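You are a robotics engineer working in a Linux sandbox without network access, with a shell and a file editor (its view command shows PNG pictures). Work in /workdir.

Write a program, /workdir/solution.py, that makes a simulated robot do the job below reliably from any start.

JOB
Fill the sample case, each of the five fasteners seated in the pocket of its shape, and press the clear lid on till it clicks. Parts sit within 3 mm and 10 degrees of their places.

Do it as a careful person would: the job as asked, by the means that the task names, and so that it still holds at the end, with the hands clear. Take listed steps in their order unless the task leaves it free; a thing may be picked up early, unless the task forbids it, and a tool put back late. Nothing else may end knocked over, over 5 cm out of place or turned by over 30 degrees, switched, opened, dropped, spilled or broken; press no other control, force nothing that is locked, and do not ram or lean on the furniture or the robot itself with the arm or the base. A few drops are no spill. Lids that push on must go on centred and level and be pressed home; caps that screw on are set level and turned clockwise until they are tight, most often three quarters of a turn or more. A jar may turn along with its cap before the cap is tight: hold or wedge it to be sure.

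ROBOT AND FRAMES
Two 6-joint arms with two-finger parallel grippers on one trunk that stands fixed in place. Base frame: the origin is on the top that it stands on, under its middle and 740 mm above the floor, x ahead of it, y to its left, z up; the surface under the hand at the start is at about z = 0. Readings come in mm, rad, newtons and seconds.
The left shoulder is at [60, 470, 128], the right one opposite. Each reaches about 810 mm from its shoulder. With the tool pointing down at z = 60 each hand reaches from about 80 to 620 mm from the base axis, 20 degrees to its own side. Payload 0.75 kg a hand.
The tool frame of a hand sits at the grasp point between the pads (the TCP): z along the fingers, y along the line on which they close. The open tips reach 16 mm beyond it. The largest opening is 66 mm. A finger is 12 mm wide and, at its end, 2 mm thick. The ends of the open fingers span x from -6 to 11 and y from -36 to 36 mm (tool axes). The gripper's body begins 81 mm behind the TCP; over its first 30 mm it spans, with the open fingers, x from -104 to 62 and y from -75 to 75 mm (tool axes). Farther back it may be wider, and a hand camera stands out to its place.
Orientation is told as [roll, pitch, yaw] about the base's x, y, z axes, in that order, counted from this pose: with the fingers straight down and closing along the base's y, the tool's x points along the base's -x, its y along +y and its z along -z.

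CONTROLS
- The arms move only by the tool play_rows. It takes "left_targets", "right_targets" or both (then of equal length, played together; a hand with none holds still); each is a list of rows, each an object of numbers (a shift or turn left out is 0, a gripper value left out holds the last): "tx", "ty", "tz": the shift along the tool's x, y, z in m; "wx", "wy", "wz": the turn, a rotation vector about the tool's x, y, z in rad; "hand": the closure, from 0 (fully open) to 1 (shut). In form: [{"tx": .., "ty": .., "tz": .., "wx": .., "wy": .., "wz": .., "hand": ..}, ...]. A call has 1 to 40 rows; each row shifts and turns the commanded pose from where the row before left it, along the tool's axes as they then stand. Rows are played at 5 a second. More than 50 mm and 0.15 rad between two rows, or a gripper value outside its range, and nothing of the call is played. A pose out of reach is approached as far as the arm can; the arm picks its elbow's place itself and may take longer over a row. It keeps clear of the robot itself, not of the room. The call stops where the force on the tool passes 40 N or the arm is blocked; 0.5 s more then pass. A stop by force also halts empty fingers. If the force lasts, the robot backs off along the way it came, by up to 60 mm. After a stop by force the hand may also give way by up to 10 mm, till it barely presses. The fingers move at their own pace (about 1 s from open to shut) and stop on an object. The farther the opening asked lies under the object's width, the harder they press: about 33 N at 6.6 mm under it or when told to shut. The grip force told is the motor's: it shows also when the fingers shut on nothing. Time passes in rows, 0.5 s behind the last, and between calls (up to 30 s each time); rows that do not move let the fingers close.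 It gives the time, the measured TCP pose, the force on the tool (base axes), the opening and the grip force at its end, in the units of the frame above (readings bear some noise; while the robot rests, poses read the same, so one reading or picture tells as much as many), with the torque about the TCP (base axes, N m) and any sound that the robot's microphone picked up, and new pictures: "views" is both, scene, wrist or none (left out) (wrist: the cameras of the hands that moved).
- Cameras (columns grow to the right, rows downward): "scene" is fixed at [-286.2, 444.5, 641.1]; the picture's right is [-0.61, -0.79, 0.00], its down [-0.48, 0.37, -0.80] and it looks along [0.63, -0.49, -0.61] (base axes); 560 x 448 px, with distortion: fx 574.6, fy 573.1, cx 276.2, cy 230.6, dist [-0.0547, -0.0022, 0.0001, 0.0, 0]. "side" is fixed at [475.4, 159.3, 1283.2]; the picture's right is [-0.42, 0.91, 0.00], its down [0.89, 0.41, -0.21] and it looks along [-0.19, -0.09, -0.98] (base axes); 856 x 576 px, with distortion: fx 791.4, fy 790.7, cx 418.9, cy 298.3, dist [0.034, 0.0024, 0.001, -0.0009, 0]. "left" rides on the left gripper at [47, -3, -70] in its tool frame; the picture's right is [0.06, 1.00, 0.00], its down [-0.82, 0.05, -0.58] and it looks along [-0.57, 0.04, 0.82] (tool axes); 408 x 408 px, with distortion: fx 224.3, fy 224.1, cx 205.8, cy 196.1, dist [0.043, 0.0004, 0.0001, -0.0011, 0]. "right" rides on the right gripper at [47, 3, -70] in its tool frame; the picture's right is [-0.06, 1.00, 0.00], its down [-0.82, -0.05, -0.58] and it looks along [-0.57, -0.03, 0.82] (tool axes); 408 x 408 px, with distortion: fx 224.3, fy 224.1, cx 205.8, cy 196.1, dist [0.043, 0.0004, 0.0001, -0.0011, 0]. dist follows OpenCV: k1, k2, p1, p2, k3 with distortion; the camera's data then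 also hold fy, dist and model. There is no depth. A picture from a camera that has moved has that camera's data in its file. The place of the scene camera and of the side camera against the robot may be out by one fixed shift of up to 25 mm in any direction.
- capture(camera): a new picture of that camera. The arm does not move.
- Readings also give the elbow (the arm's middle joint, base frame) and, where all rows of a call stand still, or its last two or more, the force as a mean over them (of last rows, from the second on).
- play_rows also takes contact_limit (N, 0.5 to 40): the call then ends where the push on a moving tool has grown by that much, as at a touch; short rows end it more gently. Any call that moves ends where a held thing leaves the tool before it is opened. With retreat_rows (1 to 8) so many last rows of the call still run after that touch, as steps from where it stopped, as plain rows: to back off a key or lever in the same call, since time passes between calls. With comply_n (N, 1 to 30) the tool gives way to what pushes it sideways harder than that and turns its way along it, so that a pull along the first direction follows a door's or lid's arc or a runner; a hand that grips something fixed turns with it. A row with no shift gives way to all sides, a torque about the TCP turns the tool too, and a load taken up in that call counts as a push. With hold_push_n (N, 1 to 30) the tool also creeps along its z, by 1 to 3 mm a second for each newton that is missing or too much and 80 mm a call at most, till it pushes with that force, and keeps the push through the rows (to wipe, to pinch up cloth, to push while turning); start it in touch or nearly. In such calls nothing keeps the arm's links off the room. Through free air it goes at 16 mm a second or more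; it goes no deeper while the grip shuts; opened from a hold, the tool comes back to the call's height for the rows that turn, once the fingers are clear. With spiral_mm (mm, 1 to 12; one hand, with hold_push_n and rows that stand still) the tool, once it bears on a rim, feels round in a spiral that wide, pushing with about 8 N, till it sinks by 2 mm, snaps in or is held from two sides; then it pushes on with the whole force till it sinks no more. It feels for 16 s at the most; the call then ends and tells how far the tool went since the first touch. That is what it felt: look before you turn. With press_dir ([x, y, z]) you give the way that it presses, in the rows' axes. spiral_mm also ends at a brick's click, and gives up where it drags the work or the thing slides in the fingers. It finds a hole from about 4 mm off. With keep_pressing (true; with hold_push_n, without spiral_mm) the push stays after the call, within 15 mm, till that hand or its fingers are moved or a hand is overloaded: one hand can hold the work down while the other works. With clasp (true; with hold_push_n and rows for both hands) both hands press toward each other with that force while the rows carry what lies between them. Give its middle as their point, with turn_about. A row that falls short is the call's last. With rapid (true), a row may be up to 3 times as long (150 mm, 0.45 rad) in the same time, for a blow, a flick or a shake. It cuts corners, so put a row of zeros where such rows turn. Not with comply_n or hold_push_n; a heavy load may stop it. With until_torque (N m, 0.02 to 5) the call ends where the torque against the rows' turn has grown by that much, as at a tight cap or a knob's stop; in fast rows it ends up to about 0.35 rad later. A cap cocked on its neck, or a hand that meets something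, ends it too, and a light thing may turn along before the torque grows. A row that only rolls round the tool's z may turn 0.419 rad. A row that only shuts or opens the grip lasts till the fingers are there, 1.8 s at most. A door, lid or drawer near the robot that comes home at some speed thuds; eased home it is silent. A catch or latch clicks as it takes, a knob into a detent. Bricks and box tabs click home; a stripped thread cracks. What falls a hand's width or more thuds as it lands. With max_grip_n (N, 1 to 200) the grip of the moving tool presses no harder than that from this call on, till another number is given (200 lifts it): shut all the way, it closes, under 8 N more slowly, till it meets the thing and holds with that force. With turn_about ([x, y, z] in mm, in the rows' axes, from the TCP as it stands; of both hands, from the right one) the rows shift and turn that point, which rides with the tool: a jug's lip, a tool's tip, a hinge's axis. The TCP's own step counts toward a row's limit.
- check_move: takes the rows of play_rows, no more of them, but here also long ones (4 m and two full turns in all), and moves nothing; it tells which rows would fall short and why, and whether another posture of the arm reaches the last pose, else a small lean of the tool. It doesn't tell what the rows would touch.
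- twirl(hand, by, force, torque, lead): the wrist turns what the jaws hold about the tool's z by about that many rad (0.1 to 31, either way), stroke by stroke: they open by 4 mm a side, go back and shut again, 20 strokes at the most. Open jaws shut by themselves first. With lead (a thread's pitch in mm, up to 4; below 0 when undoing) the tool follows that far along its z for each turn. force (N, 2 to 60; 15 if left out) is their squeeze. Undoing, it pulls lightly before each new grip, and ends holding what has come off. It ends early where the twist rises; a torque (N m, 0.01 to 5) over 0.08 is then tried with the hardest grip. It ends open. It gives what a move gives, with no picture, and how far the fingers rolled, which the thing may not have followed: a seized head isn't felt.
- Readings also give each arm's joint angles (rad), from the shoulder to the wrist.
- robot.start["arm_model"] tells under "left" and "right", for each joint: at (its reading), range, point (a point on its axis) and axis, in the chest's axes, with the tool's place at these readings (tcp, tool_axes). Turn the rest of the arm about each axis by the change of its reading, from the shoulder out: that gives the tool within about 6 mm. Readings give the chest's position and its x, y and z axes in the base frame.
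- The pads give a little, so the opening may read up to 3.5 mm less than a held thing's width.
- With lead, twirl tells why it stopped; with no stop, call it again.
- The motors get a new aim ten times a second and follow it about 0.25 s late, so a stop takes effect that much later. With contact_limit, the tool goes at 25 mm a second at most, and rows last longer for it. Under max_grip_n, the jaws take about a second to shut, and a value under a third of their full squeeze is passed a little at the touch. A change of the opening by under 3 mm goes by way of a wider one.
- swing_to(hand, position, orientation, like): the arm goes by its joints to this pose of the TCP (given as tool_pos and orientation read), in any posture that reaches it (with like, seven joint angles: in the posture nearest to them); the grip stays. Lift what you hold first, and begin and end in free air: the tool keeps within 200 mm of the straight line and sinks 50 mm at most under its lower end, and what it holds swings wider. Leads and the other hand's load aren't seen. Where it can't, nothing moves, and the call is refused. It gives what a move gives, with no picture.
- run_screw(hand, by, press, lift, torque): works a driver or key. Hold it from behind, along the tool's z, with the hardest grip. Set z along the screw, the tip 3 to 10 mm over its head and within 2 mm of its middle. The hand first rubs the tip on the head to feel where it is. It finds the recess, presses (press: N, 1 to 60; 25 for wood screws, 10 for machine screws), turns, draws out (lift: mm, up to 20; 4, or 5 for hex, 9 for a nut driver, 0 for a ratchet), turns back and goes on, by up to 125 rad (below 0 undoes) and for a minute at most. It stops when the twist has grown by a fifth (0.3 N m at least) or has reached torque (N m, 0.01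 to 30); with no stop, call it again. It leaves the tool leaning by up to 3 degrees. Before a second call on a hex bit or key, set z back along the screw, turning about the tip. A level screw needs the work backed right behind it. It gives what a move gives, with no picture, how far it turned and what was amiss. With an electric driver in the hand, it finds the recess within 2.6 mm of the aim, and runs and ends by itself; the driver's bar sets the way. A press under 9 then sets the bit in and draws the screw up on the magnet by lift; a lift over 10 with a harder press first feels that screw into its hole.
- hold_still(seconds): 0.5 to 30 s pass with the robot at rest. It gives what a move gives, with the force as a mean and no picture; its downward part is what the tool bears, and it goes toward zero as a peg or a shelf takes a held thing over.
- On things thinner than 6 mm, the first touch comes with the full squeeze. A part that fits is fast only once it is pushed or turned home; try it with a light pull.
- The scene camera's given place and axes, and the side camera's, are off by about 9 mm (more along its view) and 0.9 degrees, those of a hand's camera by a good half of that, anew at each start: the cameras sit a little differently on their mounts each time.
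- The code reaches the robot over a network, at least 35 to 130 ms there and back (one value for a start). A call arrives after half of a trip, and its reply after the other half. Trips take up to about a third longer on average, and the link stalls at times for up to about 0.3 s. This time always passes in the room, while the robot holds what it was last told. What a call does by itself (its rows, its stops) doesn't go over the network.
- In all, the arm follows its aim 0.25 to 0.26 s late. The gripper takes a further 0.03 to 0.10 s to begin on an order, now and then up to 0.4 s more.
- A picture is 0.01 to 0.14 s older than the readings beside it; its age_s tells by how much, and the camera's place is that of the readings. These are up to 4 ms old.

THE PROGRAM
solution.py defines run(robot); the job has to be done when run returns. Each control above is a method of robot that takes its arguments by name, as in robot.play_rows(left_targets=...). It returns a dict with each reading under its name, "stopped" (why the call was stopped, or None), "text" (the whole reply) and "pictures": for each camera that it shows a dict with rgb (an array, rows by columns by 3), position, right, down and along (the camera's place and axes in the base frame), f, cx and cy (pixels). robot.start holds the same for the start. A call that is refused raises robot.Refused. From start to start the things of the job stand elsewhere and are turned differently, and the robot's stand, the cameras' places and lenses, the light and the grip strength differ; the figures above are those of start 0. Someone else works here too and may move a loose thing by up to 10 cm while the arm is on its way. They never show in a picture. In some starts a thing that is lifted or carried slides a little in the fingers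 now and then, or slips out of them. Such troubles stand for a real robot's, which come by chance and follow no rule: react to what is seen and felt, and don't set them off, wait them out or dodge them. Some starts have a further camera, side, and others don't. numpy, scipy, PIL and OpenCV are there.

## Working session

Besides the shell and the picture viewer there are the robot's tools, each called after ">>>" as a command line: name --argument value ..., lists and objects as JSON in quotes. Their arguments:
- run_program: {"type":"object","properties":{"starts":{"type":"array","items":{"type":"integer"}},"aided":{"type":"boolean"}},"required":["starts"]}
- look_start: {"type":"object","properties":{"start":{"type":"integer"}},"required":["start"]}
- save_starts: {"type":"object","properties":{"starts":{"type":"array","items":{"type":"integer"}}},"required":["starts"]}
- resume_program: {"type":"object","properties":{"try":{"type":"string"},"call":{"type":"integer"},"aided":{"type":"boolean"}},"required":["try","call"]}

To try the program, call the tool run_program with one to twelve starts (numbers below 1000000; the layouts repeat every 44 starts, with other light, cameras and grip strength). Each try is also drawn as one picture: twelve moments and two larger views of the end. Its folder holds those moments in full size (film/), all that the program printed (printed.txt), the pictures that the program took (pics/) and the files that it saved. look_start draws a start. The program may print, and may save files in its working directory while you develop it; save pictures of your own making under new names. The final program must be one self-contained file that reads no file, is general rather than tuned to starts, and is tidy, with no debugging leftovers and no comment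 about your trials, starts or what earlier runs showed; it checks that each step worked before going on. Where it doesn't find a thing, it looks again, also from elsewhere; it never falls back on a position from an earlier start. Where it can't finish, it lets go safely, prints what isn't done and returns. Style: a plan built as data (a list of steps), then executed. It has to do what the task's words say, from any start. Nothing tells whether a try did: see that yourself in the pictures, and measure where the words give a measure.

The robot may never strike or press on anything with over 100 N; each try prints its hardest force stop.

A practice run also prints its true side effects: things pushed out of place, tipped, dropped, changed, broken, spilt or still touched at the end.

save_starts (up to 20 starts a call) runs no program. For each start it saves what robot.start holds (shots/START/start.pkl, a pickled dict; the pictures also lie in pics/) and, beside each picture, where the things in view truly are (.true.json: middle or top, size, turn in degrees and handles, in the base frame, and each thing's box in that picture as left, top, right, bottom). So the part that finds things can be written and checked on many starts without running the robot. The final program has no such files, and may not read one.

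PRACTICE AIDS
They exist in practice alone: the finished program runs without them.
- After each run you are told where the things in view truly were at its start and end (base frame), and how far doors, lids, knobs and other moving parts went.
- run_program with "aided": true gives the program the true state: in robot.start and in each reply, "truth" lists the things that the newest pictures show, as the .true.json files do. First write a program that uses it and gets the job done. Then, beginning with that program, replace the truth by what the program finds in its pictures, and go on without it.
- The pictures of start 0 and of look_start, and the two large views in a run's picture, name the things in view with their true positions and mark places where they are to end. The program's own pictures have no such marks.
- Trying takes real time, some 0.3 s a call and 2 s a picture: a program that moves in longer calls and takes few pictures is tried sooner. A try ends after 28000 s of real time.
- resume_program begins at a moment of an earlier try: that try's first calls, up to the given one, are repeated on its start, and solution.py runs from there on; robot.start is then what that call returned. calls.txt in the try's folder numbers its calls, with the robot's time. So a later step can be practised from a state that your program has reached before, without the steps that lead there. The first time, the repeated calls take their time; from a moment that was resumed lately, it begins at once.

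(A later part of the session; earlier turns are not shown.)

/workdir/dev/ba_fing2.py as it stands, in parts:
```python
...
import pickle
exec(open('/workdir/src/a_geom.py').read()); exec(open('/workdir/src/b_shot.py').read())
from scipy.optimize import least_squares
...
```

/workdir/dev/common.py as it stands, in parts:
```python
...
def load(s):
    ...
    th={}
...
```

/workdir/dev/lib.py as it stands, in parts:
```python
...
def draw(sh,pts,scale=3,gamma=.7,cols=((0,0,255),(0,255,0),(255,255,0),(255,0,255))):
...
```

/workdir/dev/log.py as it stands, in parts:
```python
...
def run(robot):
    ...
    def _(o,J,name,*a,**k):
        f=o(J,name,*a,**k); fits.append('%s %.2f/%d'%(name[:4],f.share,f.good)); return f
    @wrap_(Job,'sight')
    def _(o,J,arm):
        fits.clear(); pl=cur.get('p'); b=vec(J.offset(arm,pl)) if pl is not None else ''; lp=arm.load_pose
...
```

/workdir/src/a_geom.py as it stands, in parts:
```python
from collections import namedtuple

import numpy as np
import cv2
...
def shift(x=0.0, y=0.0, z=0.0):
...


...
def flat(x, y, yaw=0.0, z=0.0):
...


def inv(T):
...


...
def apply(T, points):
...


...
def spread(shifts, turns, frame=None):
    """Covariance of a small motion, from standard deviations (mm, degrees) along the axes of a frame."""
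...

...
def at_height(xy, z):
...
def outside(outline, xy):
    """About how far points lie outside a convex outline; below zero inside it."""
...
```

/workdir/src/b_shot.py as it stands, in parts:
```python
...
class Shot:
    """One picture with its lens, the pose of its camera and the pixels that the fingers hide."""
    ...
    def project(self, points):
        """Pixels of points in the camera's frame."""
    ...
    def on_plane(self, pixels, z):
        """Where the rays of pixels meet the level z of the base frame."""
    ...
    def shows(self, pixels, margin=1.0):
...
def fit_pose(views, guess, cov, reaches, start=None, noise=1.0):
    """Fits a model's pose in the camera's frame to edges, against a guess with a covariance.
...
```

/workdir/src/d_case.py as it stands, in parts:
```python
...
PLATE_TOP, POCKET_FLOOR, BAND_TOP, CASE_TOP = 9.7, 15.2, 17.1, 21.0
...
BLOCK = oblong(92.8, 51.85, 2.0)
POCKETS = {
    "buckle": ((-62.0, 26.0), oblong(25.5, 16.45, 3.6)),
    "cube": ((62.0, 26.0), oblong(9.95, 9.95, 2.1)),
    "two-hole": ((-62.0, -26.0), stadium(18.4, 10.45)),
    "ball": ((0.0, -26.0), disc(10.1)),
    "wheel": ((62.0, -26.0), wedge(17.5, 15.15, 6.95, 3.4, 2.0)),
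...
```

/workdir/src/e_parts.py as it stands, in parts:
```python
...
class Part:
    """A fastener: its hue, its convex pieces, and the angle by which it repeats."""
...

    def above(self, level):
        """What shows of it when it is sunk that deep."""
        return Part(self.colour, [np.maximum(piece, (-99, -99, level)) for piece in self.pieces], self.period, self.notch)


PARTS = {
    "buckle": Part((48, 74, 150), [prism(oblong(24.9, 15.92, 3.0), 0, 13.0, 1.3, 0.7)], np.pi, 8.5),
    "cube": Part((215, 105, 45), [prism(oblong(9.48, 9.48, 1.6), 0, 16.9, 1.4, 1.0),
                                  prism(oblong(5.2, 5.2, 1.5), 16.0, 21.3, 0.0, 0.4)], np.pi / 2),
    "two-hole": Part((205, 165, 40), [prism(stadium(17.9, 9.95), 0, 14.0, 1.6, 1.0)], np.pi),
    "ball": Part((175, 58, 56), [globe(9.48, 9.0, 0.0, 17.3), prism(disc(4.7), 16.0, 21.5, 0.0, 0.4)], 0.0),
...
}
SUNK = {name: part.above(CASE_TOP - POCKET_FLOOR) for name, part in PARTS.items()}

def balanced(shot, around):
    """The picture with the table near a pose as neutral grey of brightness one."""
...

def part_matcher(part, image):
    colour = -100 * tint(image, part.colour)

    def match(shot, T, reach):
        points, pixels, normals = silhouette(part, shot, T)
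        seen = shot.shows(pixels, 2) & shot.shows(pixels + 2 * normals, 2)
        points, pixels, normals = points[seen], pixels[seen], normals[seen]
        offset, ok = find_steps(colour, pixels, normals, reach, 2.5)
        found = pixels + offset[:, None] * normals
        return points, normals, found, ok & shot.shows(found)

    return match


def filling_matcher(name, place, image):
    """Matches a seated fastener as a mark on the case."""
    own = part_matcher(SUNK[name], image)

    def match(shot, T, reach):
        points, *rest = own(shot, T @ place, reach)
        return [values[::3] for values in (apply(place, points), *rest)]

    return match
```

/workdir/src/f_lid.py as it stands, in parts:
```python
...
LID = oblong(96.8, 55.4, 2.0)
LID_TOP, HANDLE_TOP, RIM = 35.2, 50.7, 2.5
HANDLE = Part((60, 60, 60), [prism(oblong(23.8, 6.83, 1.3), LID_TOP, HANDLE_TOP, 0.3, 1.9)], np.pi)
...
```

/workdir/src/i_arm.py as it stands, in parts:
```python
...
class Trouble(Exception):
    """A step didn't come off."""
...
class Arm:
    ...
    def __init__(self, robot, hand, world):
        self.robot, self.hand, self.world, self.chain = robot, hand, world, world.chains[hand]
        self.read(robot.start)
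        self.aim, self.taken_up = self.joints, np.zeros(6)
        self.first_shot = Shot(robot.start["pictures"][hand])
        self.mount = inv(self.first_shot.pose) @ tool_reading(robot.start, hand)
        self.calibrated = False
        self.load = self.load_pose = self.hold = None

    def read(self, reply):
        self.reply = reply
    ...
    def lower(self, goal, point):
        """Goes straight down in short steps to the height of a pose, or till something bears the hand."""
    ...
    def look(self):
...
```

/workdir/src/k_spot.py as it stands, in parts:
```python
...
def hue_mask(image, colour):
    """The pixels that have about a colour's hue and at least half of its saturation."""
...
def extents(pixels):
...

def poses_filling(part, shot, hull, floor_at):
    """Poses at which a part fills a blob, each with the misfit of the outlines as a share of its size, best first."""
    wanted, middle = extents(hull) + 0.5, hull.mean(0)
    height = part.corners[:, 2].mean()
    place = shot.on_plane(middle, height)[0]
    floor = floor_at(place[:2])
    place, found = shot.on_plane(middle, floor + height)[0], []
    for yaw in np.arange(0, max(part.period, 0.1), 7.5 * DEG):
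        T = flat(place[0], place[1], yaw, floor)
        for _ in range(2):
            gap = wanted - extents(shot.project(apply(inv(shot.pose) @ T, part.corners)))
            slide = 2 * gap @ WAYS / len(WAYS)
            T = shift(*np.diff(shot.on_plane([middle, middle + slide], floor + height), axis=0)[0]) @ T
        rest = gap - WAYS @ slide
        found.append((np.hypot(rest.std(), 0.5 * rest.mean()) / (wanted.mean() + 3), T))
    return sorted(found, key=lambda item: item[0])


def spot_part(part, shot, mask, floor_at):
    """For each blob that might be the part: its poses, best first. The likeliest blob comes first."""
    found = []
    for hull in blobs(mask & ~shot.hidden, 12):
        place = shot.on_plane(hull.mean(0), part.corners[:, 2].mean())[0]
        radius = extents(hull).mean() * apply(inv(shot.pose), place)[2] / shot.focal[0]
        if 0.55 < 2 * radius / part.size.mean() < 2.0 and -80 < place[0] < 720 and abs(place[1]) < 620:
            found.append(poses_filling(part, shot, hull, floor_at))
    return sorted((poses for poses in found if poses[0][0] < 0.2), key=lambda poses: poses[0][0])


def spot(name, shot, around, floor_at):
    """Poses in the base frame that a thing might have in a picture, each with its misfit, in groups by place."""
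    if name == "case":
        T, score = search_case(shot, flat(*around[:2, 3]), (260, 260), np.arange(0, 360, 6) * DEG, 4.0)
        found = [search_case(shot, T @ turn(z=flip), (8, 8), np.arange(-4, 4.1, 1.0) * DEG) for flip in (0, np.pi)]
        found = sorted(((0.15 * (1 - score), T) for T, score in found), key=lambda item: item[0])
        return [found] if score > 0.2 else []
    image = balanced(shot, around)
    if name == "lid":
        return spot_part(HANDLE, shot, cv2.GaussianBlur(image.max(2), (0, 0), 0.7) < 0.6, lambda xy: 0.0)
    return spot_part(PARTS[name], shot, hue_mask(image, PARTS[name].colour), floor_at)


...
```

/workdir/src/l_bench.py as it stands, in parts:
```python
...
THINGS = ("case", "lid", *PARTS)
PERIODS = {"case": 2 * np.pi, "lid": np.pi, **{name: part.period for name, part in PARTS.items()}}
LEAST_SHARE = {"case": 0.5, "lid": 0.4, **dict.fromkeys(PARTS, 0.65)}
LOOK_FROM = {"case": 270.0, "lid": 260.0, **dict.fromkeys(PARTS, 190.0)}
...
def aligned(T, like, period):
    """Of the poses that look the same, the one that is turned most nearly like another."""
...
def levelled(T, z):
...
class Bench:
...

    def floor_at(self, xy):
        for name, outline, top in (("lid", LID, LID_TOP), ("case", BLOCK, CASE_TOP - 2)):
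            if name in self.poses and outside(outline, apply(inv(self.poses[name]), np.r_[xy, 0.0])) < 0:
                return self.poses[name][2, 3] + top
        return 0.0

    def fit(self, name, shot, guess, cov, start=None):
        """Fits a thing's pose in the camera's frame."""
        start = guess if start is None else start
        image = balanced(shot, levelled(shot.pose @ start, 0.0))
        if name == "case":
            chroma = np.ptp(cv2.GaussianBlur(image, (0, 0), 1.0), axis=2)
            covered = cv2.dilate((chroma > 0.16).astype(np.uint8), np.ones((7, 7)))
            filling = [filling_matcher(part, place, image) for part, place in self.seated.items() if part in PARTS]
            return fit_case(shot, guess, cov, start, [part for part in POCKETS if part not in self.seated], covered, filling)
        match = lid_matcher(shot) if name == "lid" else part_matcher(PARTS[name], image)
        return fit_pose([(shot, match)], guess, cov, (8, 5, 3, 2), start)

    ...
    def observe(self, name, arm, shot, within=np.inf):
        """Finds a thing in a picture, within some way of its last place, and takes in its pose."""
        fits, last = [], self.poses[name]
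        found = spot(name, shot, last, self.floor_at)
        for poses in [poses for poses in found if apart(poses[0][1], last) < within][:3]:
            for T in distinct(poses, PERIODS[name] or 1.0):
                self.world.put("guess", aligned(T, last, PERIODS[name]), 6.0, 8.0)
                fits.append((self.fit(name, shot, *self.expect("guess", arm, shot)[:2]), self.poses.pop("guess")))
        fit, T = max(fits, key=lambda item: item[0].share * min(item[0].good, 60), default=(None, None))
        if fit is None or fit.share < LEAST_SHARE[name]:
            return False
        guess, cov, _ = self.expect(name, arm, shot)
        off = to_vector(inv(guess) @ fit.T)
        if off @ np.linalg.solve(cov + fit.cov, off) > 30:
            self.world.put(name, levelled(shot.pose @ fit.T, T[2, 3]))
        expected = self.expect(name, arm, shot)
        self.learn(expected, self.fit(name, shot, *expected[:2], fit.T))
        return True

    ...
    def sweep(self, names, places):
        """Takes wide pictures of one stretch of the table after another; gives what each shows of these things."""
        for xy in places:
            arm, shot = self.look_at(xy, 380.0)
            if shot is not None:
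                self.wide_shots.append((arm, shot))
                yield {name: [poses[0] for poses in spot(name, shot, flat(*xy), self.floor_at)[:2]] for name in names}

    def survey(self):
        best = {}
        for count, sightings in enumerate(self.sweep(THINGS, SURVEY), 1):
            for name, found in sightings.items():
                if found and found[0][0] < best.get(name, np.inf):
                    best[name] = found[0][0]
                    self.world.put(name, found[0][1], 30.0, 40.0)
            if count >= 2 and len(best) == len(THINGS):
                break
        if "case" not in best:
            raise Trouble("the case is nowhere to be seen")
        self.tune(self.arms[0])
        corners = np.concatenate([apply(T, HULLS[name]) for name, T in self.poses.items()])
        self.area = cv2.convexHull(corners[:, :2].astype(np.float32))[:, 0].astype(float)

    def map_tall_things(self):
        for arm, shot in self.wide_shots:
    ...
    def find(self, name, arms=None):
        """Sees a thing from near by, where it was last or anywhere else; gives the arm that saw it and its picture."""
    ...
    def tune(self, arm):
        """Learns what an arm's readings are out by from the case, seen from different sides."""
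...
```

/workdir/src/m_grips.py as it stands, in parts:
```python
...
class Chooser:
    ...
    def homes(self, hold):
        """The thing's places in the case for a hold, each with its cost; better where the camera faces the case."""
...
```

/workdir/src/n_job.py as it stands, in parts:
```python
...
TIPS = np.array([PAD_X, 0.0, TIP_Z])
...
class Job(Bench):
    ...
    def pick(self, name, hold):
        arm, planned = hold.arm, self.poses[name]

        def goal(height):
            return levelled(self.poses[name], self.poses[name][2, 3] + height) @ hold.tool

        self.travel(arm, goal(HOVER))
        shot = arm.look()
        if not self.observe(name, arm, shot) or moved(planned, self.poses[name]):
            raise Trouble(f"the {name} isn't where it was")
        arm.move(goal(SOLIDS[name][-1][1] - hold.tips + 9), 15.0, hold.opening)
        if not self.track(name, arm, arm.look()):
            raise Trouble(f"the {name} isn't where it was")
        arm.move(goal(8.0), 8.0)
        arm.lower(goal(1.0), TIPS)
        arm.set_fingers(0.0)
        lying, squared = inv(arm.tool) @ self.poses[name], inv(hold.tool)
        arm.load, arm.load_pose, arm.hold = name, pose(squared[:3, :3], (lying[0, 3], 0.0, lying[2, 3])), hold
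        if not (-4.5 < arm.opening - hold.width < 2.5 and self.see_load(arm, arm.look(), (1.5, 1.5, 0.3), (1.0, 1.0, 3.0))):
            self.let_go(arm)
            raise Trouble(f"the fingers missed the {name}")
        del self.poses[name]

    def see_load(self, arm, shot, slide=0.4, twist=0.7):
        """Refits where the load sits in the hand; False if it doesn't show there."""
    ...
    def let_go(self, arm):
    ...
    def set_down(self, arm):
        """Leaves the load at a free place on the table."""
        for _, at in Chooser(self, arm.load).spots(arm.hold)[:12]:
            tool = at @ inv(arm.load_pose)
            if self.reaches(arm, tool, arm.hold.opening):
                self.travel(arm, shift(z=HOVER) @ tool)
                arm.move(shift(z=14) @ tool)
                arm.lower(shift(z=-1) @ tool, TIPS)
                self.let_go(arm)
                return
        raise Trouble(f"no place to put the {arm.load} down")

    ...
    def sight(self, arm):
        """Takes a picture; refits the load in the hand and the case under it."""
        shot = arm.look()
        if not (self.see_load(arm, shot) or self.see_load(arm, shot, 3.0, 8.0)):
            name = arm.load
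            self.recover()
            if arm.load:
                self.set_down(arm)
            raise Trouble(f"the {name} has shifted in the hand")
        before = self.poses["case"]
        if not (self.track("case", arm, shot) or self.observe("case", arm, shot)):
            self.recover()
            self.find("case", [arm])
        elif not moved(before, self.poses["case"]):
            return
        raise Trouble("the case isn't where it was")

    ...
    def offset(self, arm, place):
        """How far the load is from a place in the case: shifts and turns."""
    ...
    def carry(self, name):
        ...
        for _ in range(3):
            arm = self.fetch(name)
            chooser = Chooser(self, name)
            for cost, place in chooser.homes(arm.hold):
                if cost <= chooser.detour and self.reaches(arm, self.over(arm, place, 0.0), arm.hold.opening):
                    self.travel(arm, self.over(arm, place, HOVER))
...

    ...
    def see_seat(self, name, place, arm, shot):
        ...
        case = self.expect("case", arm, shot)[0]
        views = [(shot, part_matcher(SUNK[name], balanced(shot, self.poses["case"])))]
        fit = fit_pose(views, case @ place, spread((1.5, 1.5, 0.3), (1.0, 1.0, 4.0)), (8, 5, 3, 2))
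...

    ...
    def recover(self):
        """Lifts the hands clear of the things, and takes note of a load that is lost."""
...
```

```bash
cd /workdir; python3 - <<'E'
def sub(f,a,b,n=1):
    s=open(f).read(); assert a in s,(f,a); open(f,'w').write(s.replace(a,b,n))
sub('src/e_parts.py','''
    def above(self, level):
        """What shows of it when it is sunk that deep."""
        return Part(self.colour, [np.maximum(piece, (-99, -99, level)) for piece in self.pieces], self.period, self.notch)
''','')
sub('src/e_parts.py','SUNK = {name: part.above(CASE_TOP - POCKET_FLOOR) for name, part in PARTS.items()}','SUNK = CASE_TOP - POCKET_FLOOR + 1.0')
sub('src/e_parts.py','''def part_matcher(part, image):
''','''def part_matcher(part, image, sunk=-np.inf):
    """Matches the outline of a part, above the height to which it is sunk, to where its colour ends."""
''')
sub('src/e_parts.py','''        seen = shot.shows(pixels, 2) & shot.shows(pixels + 2 * normals, 2)
''','''        seen = shot.shows(pixels, 2) & shot.shows(pixels + 2 * normals, 2) & (points[:, 2] > sunk)
''')
sub('src/e_parts.py','part_matcher(SUNK[name], image)','part_matcher(PARTS[name], image, SUNK)')
sub('src/n_job.py','part_matcher(SUNK[name], balanced(shot, self.poses["case"]))','part_matcher(PARTS[name], balanced(shot, self.poses["case"]), SUNK)')
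E
cat > dev/t45.py <<'E'
from rec import *
D=pickle.load(open('/workdir/dev/seats.pkl','rb')); ims=[]
for d in D:
    sh=Shot.__new__(Shot); sh.__dict__=d['shot']; n=d['name']; case=d['case']
    nominal=aligned(shift(*POCKETS[n][0],POCKET_FLOOR),d['place'],PERIODS[n])
    m=part_matcher(PARTS[n],balanced(sh,d['around']),SUNK)
    f=fit_pose([(sh,m)],case@nominal,spread((1.5,1.5,.3),(1,1,4.)),(8,5,3,2))
    seat=inv(case)@f.T; eye=apply(inv(case@shift(*POCKETS[n][0],21)),np.zeros(3))
    print(d['run'][-2:],d['i'],'%-8s'%n,'%.2f %3d'%(f.share,f.good),seat[:2,3]-POCKETS[n][0],'true',d['truth'][:2,3]-POCKETS[n][0],d['z'],'eye',eye.round())
    if f.share<.85 and len(ims)<12:
        p,nn,px,ok=m(sh,f.T,2); here=sh.project(apply(f.T,p)); g=ok&(np.abs(((px-here)*nn).sum(1))<.8)
        im=draw(sh,[here[~g],here[g],px[ok&~g]],4); c=(here.mean(0)*4).astype(int).clip(180,1450); ims.append(im[c[1]-180:c[1]+180,c[0]-180:c[0]+180])
while len(ims)%4: ims.append(ims[0]*0)
if ims: cv2.imwrite('/workdir/view/a.png',np.vstack([np.hstack(ims[i:i+4]) for i in range(0,len(ims),4)]))
E
cd dev; python3 t45.py | sort -s -k1,1 -k3,3 | awk 'NR%1==0' | cut -c1-100
```

```text
t0 229 ball     1.00  71 [-0.45 -0.31] true [ 1.03 -0.29] 26.0 eye [ -1.  -4. 132.]
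t0 326 ball     1.00  41 [ 0.53 -0.14] true [-0.14  0.51] 26.0 eye [ -2.  29. 252.]
t0 338 ball     1.00  41 [ 0.27 -0.47] true [-0.14  0.51] 26.0 eye [ -2.  27. 251.]
t0 350 ball     1.00  41 [ 0.24 -0.29] true [-0.14  0.51] 26.0 eye [ -3.  27. 251.]
t0 362 ball     1.00  41 [ 0.52 -0.4 ] true [-0.14  0.51] 26.0 eye [ -2.  28. 251.]
t0 374 ball     1.00  41 [ 0.19 -0.53] true [-0.14  0.51] 26.0 eye [ -2.  27. 252.]
t0 386 ball     1.00  41 [ 0.12 -0.3 ] true [-0.14  0.51] 26.0 eye [ -3.  29. 251.]
t0 65 buckle   0.97 116 [-0.2  -0.98] true [-1.01 -0.56] 22.0 eye [ -2.  22. 133.]
t0 326 buckle   1.00  40 [-0.43 -0.44] true [-0.03 -0.37] 22.0 eye [ 60. -23. 252.]
t0 338 buckle   1.00  40 [-0.61 -0.67] true [-0.03 -0.37] 22.0 eye [ 60. -25. 251.]
t0 350 buckle   1.00  39 [-0.62 -0.54] true [-0.03 -0.37] 22.0 eye [ 59. -25. 251.]
t0 362 buckle   1.00  40 [-0.44 -0.6 ] true [-0.03 -0.37] 22.0 eye [ 60. -24. 251.]
t0 374 buckle   1.00  40 [-0.66 -0.73] true [-0.03 -0.37] 22.0 eye [ 60. -25. 252.]
t0 386 buckle   1.00  40 [-0.75 -0.48] true [-0.03 -0.37] 22.0 eye [ 59. -23. 251.]
t0 110 cube     0.97  85 [0.25 0.47] true [0.12 0.34] 26.0 eye [  9.   3. 137.]
t0 326 cube     1.00  35 [0.95 0.78] true [-0.07  1.32] 26.0 eye [-64. -23. 252.]
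t0 338 cube     1.00  35 [0.8  0.44] true [-0.07  1.32] 26.0 eye [-64. -25. 251.]
t0 350 cube     1.00  36 [0.79 0.65] true [-0.07  1.32] 26.0 eye [-65. -25. 251.]
t0 362 cube     1.00  35 [0.99 0.39] true [-0.07  1.32] 26.0 eye [-64. -24. 251.]
t0 374 cube     1.00  35 [0.61 0.36] true [-0.07  1.32] 26.0 eye [-64. -25. 252.]
t0 386 cube     1.00  35 [0.59 0.59] true [-0.07  1.32] 26.0 eye [-65. -23. 251.]
t0 157 two-hole 0.84  79 [ 0.55 -0.4 ] true [-0.12 -0.34] 22.0 eye [-35.  -3. 121.]
t0 326 two-hole 1.00  32 [ 0.03 -0.7 ] true [-0.12 -0.34] 22.0 eye [ 60.  29. 252.]
t0 338 two-hole 1.00  32 [-0.18 -0.92] true [-0.12 -0.34] 22.0 eye [ 60.  27. 251.]
t0 350 two-hole 1.00  32 [-0.05 -0.71] true [-0.12 -0.34] 22.0 eye [ 59.  27. 251.]
t0 362 two-hole 1.00  32 [-0.02 -0.91] true [-0.12 -0.34] 22.0 eye [ 60.  28. 251.]
t0 374 two-hole 1.00  32 [-0.15 -0.89] true [-0.12 -0.34] 22.0 eye [ 60.  27. 252.]
t0 386 two-hole 1.00  32 [-0.3  -0.67] true [-0.12 -0.34] 22.0 eye [ 59.  29. 251.]
t0 279 wheel    0.82  77 [0.51 0.4 ] true [1.01 0.56] 22.0 eye [  4. -36. 123.]
t1 311 ball     1.00  57 [ 0.13 -0.58] true [ 0.12 -0.31] 26.0 eye [-50.   1. 130.]
t1 155 cube     0.78  62 [-0.61 -0.42] true [-0.3  -0.03] 26.0 eye [ -0.  -3. 150.]
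t1 368 wheel    0.85  69 [-0.36  0.93] true [0.76 0.5 ] 22.0 eye [ -2. -48. 135.]
t1 413 wheel    0.82  66 [0.26 0.19] true [-0.23  0.35] 22.0 eye [ -2. -48. 140.]
t1 533 wheel    0.86  69 [ 0.34 -0.24] true [ 0.73 -1.52] 22.0 eye [ -1. -49. 136.]
t3 196 ball     1.00  64 [0.3  1.08] true [1.14 0.53] 26.0 eye [  2. -29. 146.]
t3 237 ball     1.00  41 [0.53 1.81] true [1.14 0.53] 26.0 eye [ -4.  26. 258.]
t3 240 ball     1.00  42 [0.42 1.27] true [1.14 0.53] 26.0 eye [  1.  30. 258.]
t3 65 buckle   1.00 134 [ 0.43 -1.4 ] true [0.33 0.18] 22.0 eye [-12.  -1. 148.]
t3 237 buckle   1.00  39 [0.74 1.47] true [ 1.25 -0.21] 22.0 eye [ 58. -26. 258.]
t3 240 buckle   1.00  42 [0.72 1.18] true [ 1.25 -0.21] 22.0 eye [ 63. -22. 258.]
t3 109 cube     1.00  61 [ 0.11 -0.23] true [-0.9   0.21] 26.0 eye [ 29.   1. 144.]
t3 237 cube     1.00  33 [0.58 1.3 ] true [0.41 0.74] 26.0 eye [-66. -26. 258.]
t3 240 cube     1.00  24 [0.36 0.66] true [0.41 0.74] 26.0 eye [-61. -22. 258.]
t3 157 two-hole 0.99  80 [0.8  0.14] true [ 0.9  -0.21] 22.0 eye [-28.   0. 143.]
t3 237 two-hole 1.00  32 [0.77 1.07] true [ 0.9  -0.21] 22.0 eye [ 58.  26. 258.]
t3 240 two-hole 1.00  41 [0.36 0.84] true [ 0.9  -0.21] 22.0 eye [ 63.  30. 258.]
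t3 234 wheel    0.88  71 [-0.12  0.89] true [0.06 0.74] 22.0 eye [  3. -46. 137.]
t3 237 wheel    0.90  53 [1.63 1.35] true [0.06 0.74] 22.0 eye [-66.  26. 258.]
t3 240 wheel    1.00  34 [0.03 0.48] true [0.06 0.74] 22.0 eye [-61.  30. 258.]
t5 293 ball     0.95  62 [-0.14  0.65] true [-0.7   0.38] 26.0 eye [  2. -31. 144.]
t5 375 ball     1.00  41 [-0.75  0.86] true [-0.7   0.38] 26.0 eye [  4.  32. 265.]
t5 536 ball     1.00  43 [-0.05  0.69] true [-0.37 -0.57] 26.0 eye [  5.  29. 258.]
t5 539 ball     1.00  22 [-0.11  0.83] true [-0.37 -0.57] 26.0 eye [-119.   71.  229.]
t5 55 buckle   0.98 104 [ 0.28 -0.22] true [ 1.16 -0.56] 22.0 eye [ -3.  85. 101.]
t5 375 buckle   1.00  38 [-0.26  1.06] true [ 0.4  -0.68] 22.0 eye [ 66. -20. 265.]
t5 378 buckle   1.00  56 [0.24 0.85] true [ 0.4  -0.68] 22.0 eye [-65. -45. 234.]
t5 401 buckle   1.00  37 [ 0.39 -0.5 ] true [0.85 0.4 ] 22.0 eye [ 60. -31. 265.]
t5 450 buckle   1.00  44 [0.53 0.92] true [0.07 0.27] 22.0 eye [ 67. -22. 258.]
t5 471 buckle   1.00  39 [0.34 0.94] true [0.07 0.27] 22.0 eye [ 63. -26. 261.]
t5 494 buckle   1.00  39 [ 0.45 -1.09] true [0.85 0.4 ] 22.0 eye [ 60. -26. 261.]
t5 536 buckle   1.00  42 [0.66 1.01] true [1.02 0.6 ] 22.0 eye [ 67. -23. 258.]
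t5 539 buckle   1.00  55 [1.18 0.76] true [1.02 0.6 ] 22.0 eye [-57.  19. 229.]
t5 96 cube     1.00  66 [0.13 0.11] true [ 0.18 -0.54] 26.0 eye [ 46.   3. 133.]
t5 375 cube     1.00  26 [0.   0.77] true [-0.28  0.54] 26.0 eye [-58. -20. 265.]
t5 378 cube     1.00  17 [-0.64  0.31] true [-0.28  0.54] 26.0 eye [-189.  -45.  234.]
t5 401 cube     1.00  31 [ 0.54 -0.15] true [-0.13  0.41] 26.0 eye [-64. -31. 265.]
t5 450 cube     1.00  25 [0.64 0.55] true [ 0.05 -0.4 ] 26.0 eye [-57. -22. 258.]
t5 471 cube     1.00  31 [0.4  0.63] true [ 0.05 -0.4 ] 26.0 eye [-61. -26. 261.]
t5 494 cube     1.00  31 [ 0.47 -0.54] true [ 0.18 -0.54] 26.0 eye [-64. -26. 261.]
t5 536 cube     1.00  24 [0.69 0.5 ] true [ 0.05 -0.4 ] 26.0 eye [-57. -23. 258.]
t5 539 cube     1.00  18 [-0.2   0.16] true [ 0.05 -0.4 ] 26.0 eye [-181.   19.  229.]
t5 140 two-hole 0.77  64 [ 2.31 -2.93] true [0.64 0.97] 22.0 eye [-44.  -3. 132.]
t5 231 two-hole 0.79  61 [0.92 1.33] true [ 1.22 -0.22] 22.0 eye [-47.  -3. 132.]
t5 375 two-hole 0.89  33 [-0.4   0.05] true [ 0.28 -0.54] 22.0 eye [ 66.  32. 265.]
t5 378 two-hole 0.75  47 [0.47 0.05] true [ 0.28 -0.54] 22.0 eye [-65.   7. 234.]
t5 447 two-hole 0.75  58 [0.95 1.05] true [ 0.28 -0.54] 22.0 eye [-49.  -3. 134.]
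t5 533 two-hole 0.77  58 [0.98 0.74] true [ 0.28 -0.54] 22.0 eye [-49.  -4. 135.]
t5 536 two-hole 1.00  43 [-0.11  0.15] true [ 0.28 -0.54] 22.0 eye [ 67.  29. 258.]
t5 539 two-hole 0.98  45 [0.69 0.3 ] true [ 0.28 -0.54] 22.0 eye [-57.  71. 229.]
t5 372 wheel    0.87  72 [-0.64  1.15] true [-0.4   0.68] 22.0 eye [  2. -13. 147.]
t5 375 wheel    1.00  38 [-0.3   0.54] true [-0.4   0.68] 22.0 eye [-58.  32. 265.]
t5 536 wheel    1.00  36 [0.28 0.34] true [-0.07 -0.27] 22.0 eye [-57.  29. 258.]
t5 539 wheel    1.00  26 [-0.38  0.62] true [-0.07 -0.27] 22.0 eye [-181.   71.  229.]
```

View /workdir/view/a.png

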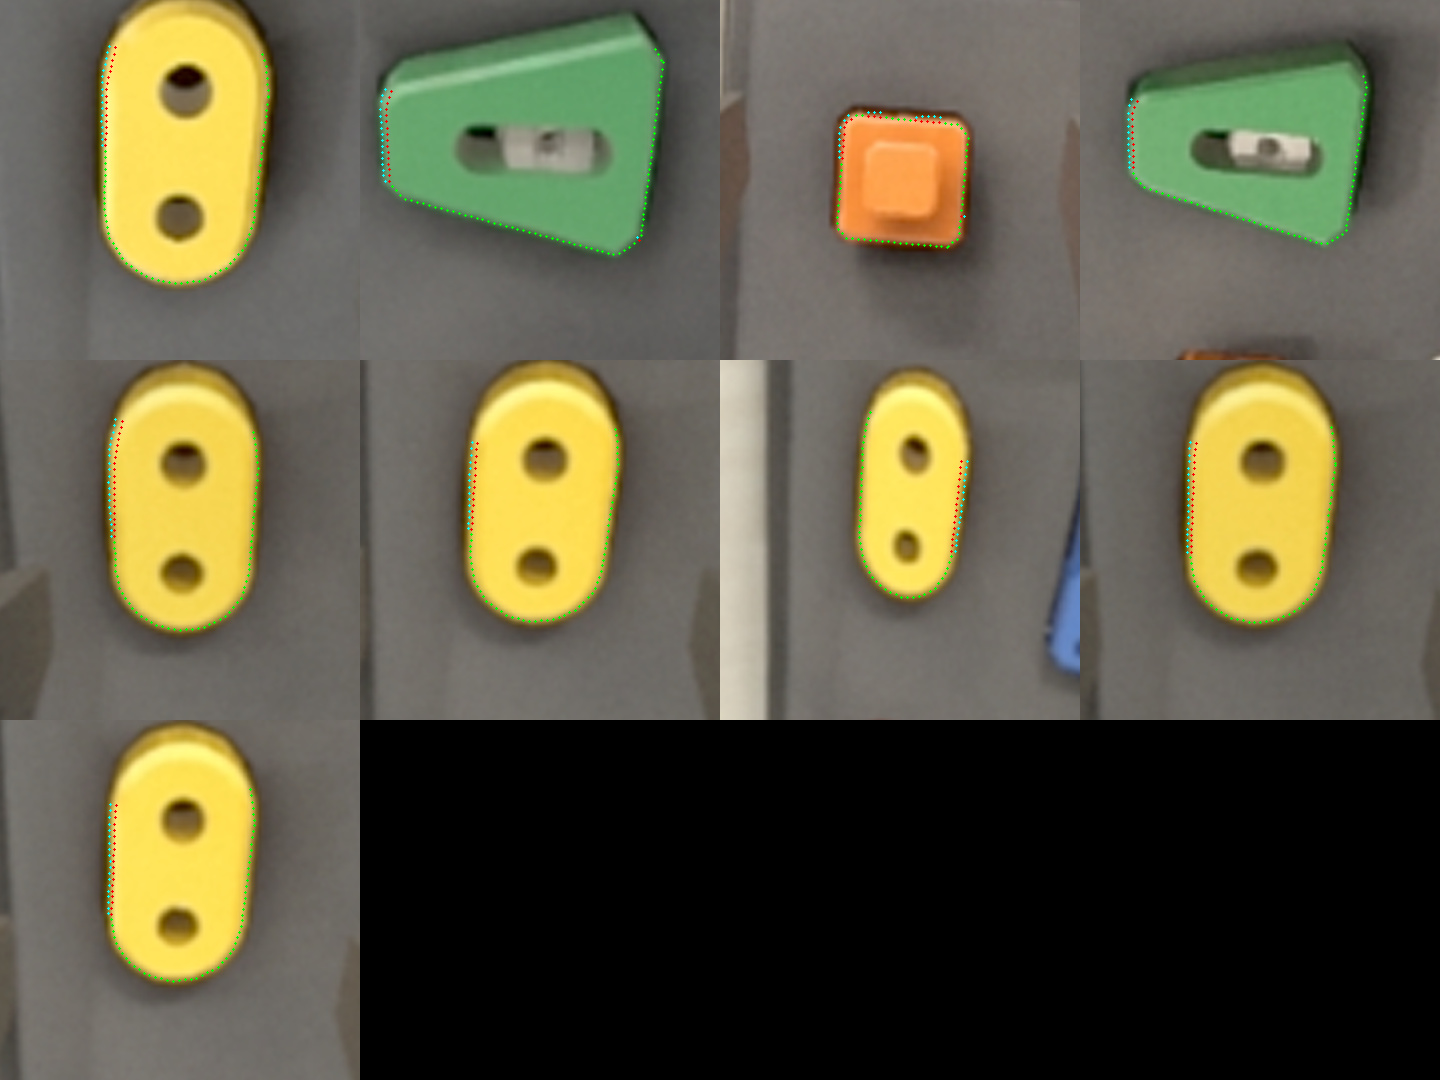

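```bash
cd /workdir/dev; cat > t46.py <<'E'
from rec import *
D=pickle.load(open('/workdir/dev/seats.pkl','rb'))
for g in (1.0,1.6,2.2):
  res={}
  for d in D:
    sh=Shot.__new__(Shot); sh.__dict__=d['shot']; n=d['name']; case=d['case']
    nominal=aligned(shift(*POCKETS[n][0],POCKET_FLOOR),d['place'],PERIODS[n])
    P=PARTS[n]; Q=Part(255*(P.colour/255)**g,P.pieces,P.period,P.notch)
    m=part_matcher(Q,balanced(sh,d['around'])**g,SUNK)
    f=fit_pose([(sh,m)],case@nominal,spread((1.5,1.5,.3),(1,1,4.)),(8,5,4,4))
    p,nn,px,ok=m(sh,f.T,3); here=sh.project(apply(f.T,p)); e=((px-here)*nn).sum(1)[ok]
    # mean residual after removing shift
    A=np.c_[nn[ok],np.ones(ok.sum())]; b=np.linalg.lstsq(A,e,rcond=None)[0]
    far=np.linalg.norm((case@nominal)[:3,3])>200
    res.setdefault((n,far),[]).append((b[2],f.share,(e-A@b).std()))
  print(g); 
  for k in sorted(res): print('  ',k,np.mean(res[k],0),np.std(res[k],0)[0].round(2))
E
python3 t46.py; grep -A8 "pick lid" ../runs/025_start[35]/exp.txt | cut -c20-200
```

```text
1.0
   ('ball', np.False_) [0.28 0.99 0.26] 0.07
   ('ball', np.True_) [0.24 1.   0.13] 0.11
   ('buckle', np.False_) [0.32 0.99 0.15] 0.08
   ('buckle', np.True_) [0.08 1.   0.15] 0.08
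   ('cube', np.False_) [0.45 0.94 0.23] 0.1
   ('cube', np.True_) [0.2  1.   0.14] 0.08
   ('two-hole', np.False_) [0.58 0.88 0.16] 0.13
   ('two-hole', np.True_) [0.24 0.98 0.13] 0.16
   ('wheel', np.False_) [0.51 0.93 0.2 ] 0.07
   ('wheel', np.True_) [0.22 0.99 0.16] 0.21
1.6
   ('ball', np.False_) [-0.02  0.92  0.46] 0.1
   ('ball', np.True_) [-0.06  1.    0.19] 0.08
   ('buckle', np.False_) [0.05 0.98 0.27] 0.13
   ('buckle', np.True_) [-0.23  1.    0.15] 0.11
   ('cube', np.False_) [0.04 1.   0.13] 0.06
   ('cube', np.True_) [-0.1   0.99  0.12] 0.09
   ('two-hole', np.False_) [0.2  1.   0.13] 0.04
   ('two-hole', np.True_) [-0.03  1.    0.09] 0.08
   ('wheel', np.False_) [0.1  0.99 0.28] 0.1
   ('wheel', np.True_) [-0.11  0.99  0.16] 0.17
2.2
   ('ball', np.False_) [-0.14  0.89  0.51] 0.09
   ('ball', np.True_) [-0.19  0.98  0.22] 0.1
   ('buckle', np.False_) [-0.09  0.95  0.32] 0.15
   ('buckle', np.True_) [-0.41  0.98  0.16] 0.13
   ('cube', np.False_) [-0.1   1.    0.14] 0.06
   ('cube', np.True_) [-0.23  0.98  0.14] 0.11
   ('two-hole', np.False_) [0.04 0.99 0.17] 0.02
   ('two-hole', np.True_) [-0.15  1.    0.11] 0.1
   ('wheel', np.False_) [-0.13  0.98  0.35] 0.13
   ('wheel', np.True_) [-0.27  0.99  0.19] 0.18
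exp.txt:256   pick lid left (425,315,-0,86°) lean 0 r 396 t=289
exp.txt-267     opening 13.4 [ 0.04  0.27 -0.35  0.32  0.24 -0.03] lid 0.02/4 lid 0.02/4 lid 0.04/9 lid 0.96/310 lid 0.97/272 lid 0.90/167
exp.txt-270     sight  slid [-0.04 -0.18 -0.03 -0.29 -0.03  0.19] F-1 lid 0.85/158 case 0.84/102
exp.txt-272     sight [ 1.42  0.19 31.49  0.02  0.13  0.10] [ 1.59  0.12 31.44  0.10 -0.08 -0.03] F2 lid 0.72/134 case 0.82/108
exp.txt-275     sight [-2.09  0.60 16.25  0.20 -0.01 -0.10] [-2.16  0.54 16.25  0.24  0.09 -0.19] F1 lid 0.73/136 case 0.81/65
exp.txt-293     sight [-0.56  0.21  7.93  0.03 -0.56 -0.24] [-0.59  0.14  8.21  0.10 -0.50 -0.32] F2 lid 0.63/117 case 0.86/72
exp.txt-303   ! ['heard: snap'] [186.55 143.06 64.07] [-2.00  4.70 21.00]
exp.txt-308 >> The case is filled and its lid has clicked home.
exp.txt-308 cpu 20

exp.txt:543   pick lid left (495,149,0,87°) lean 10 r 540 t=589
exp.txt-554     opening 13.4 [-0.11  0.49  1.18  0.61  0.17  0.25] lid 0.91/309 lid 0.91/309 lid 0.89/253 lid 0.91/174
exp.txt-557     sight  slid [-0.07  0.08 -0.09  0.13  0.05 -0.01] F1 lid 0.80/156 case 0.98/149
exp.txt-559     sight [-0.09 -2.55 31.02  0.03 -0.22  0.33] [ 0.10 -2.82 30.57 -0.01 -0.30  0.33] F1 lid 0.81/156 case 0.79/100
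exp.txt-565     sight [-1.23  0.22 15.32  0.52  0.33  0.11] [-1.11  0.05 15.24  0.46  0.26  0.09] F2 lid 0.81/157 case 0.62/61
exp.txt-578     sight [-0.14  0.58  8.27  0.44  0.17 -0.02] [ 0.01  0.41  8.16  0.31  0.17 -0.07] F2 lid 0.75/146 case 0.66/63
exp.txt-591   ! ['heard: snap'] [209.43 -2.08 63.24] [-2.80  6.30 18.80]
exp.txt-596 >> The case is filled and its lid has clicked home.
exp.txt-596 cpu 45
```

```bash
cd /workdir; python3 - <<'E'
def sub(f,a,b,n=1):
    s=open(f).read(); assert a in s,(f,a); open(f,'w').write(s.replace(a,b,n))
sub('src/e_parts.py','''SUNK = CASE_TOP - POCKET_FLOOR + 1.0''','''SUNK = CASE_TOP - POCKET_FLOOR + 1.0
GLOW = 0.4''')
sub('src/e_parts.py','''def part_matcher(part, image, sunk=-np.inf):
    """Matches the outline of a part, above the height to which it is sunk, to where its colour ends."""
''','''def part_matcher(part, image, seated=False):
    """Matches a part's outline to where its colour ends. Seated, its foot is hidden and its colour spreads into the dark."""
''')
sub('src/e_parts.py','& (points[:, 2] > sunk)','& (points[:, 2] >= SUNK * seated)')
sub('src/e_parts.py','found = pixels + offset[:, None] * normals\n        return points, normals, found, ok & shot.shows(found)','found = pixels + (offset[:, None] - GLOW * seated) * normals\n        return points, normals, found, ok & shot.shows(found)')
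sub('src/e_parts.py','part_matcher(PARTS[name], image, SUNK)','part_matcher(PARTS[name], image, True)')
sub('src/n_job.py','self.poses["case"]), SUNK)','self.poses["case"]), True)')
# floors
sub('src/k_spot.py','''def poses_filling(part, shot, hull, floor_at):
    """Poses at which a part fills a blob, each with the misfit of the outlines as a share of its size, best first."""
    wanted, middle = extents(hull) + 0.5, hull.mean(0)
    height = part.corners[:, 2].mean()
    place = shot.on_plane(middle, height)[0]
    floor = floor_at(place[:2])
    place, found''','''def poses_filling(part, shot, hull, floor):
    """Poses on a floor at which a part fills a blob, each with the misfit of the outlines as a share of its size, best first."""
    wanted, middle = extents(hull) + 0.5, hull.mean(0)
    height = part.corners[:, 2].mean()
    place, found''')
sub('src/k_spot.py','''def spot_part(part, shot, mask, floor_at):
    """For each blob that might be the part: its poses, best first. The likeliest blob comes first."""''','''def spot_part(part, shot, mask, shelves):
    """For each blob that might be the part, on the table or on a shelf (outline, height): its poses. The likeliest come first."""''')
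sub('src/k_spot.py','''            found.append(poses_filling(part, shot, hull, floor_at))
''','''            floors = [top for outline, top in shelves if outside(outline, shot.on_plane(hull.mean(0), top)[0]) < 10]
            found += [poses_filling(part, shot, hull, floor) for floor in [0.0, *floors]]
''')
sub('src/k_spot.py','def spot(name, shot, around, floor_at):','def spot(name, shot, around, shelves):')
sub('src/k_spot.py','''        return spot_part(HANDLE, shot, cv2.GaussianBlur(image.max(2), (0, 0), 0.7) < 0.6, lambda xy: 0.0)
    return spot_part(PARTS[name], shot, hue_mask(image, PARTS[name].colour), floor_at)''','''        return spot_part(HANDLE, shot, cv2.GaussianBlur(image.max(2), (0, 0), 0.7) < 0.6, [])
    return spot_part(PARTS[name], shot, hue_mask(image, PARTS[name].colour), shelves)''')
s=open('src/l_bench.py').read()
a=s.index('    def floor_at'); b=s.index('    def fit(')
s=s[:a]+'''    def shelves(self):
        """The outlines and heights of what a fastener may come to lie on."""
        return [(apply(self.poses[name], at_height(outline, 0.0))[:, :2], top)
                for name, outline, top in (("lid", LID, LID_TOP), ("case", BLOCK, CASE_TOP - 2)) if name in self.poses]

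'''+s[b:]
s=s.replace('last, self.floor_at)','last, self.shelves())').replace('flat(*xy), self.floor_at)','flat(*xy), self.shelves() * len(self.tuned))')
open('src/l_bench.py','w').write(s)
sub('src/l_bench.py','self.shelves() * len(self.tuned))','self.shelves())')
sub('src/l_bench.py','''        self.tune(self.arms[0])
        corners''','''        self.tune(self.arms[0])
        for name in THINGS[1:]:
            with suppress(Trouble):
                self.find(name)
        corners''')
sub('src/a_geom.py','from collections import namedtuple\n','from collections import namedtuple\nfrom contextlib import suppress\n')
sub('src/l_bench.py','"lid": 0.4','"lid": 0.5')
# picks from a shelf
sub('src/n_job.py','''            return levelled(self.poses[name], self.poses[name][2, 3] + height) @ hold.tool
''','''            level = self.poses[name][2, 3]
            return levelled(self.poses[name], height + (min(level, POCKET_FLOOR + 1) if level < CASE_TOP + 6 else level)) @ hold.tool
''')
sub('src/n_job.py','''        if not (-4.5 < arm.opening - hold.width < 2.5 and self.see_load(arm, arm.look(), (1.5, 1.5, 0.3), (1.0, 1.0, 3.0))):
            self.let_go(arm)
            raise Trouble(f"the fingers missed the {name}")
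        del self.poses[name]
''','''        if not -4.5 < arm.opening - hold.width < 2.5:
            self.let_go(arm)
            raise Trouble(f"the fingers missed the {name}")
        arm.load_known = self.poses.pop(name)[2, 3] < 5 and self.see_load(arm, arm.look(), (1.5, 1.5, 0.3), (1.0, 1.0, 3.0))
''')
sub('src/n_job.py','''            for cost, place in chooser.homes(arm.hold):
''','''            for cost, place in chooser.homes(arm.hold) if arm.load_known else ():
''')
sub('src/n_job.py','''            name = arm.load
            self.recover()
            if arm.load:
                self.set_down(arm)
            raise Trouble(f"the {name} has shifted in the hand")
''','''            arm.load_known = False
            raise Trouble(f"the {arm.load} has shifted in the hand")
''')
sub('src/n_job.py','arm.lower(shift(z=-1) @ tool, TIPS)','arm.lower(shift(z=-2) @ tool, TIPS)')
sub('src/i_arm.py','''        self.load = self.load_pose = self.hold = None
''','''        self.load = self.load_pose = self.hold = None
        self.load_known = False
''')
sub('dev/log.py','''        f=o(J,name,*a,**k); fits''','''        f=o(J,name,*a,**k)
        if f.share>.4: R.notes.append(dict(i=len(R.log),name=name,T=f.T,share=f.share,guess=a[1],cov=a[2],pose=a[0].pose,hidden=np.packbits(a[0].hidden),seated=dict(J.seated),loads=[(x.load,x.mount@x.load_pose) for x in J.arms if x.load]))
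        fits''')
E
bash dev/mk.sh log.py; python3 -c "import solution"; cat > dev/sm.sh <<'E'
#!/bin/bash
# short summary of runs: troubles, sounds, relays
for d in /workdir/runs/$1_*; do echo "== $(basename $d) $(grep -c 'pick ' $d/exp.txt) picks, $(grep -c ' sight' $d/exp.txt) sights"; grep -E '>>|!|set down|False|cpu' $d/exp.txt | cut -c1-170 | head -${2:-14}; done
E
```

```text
(no output)
```

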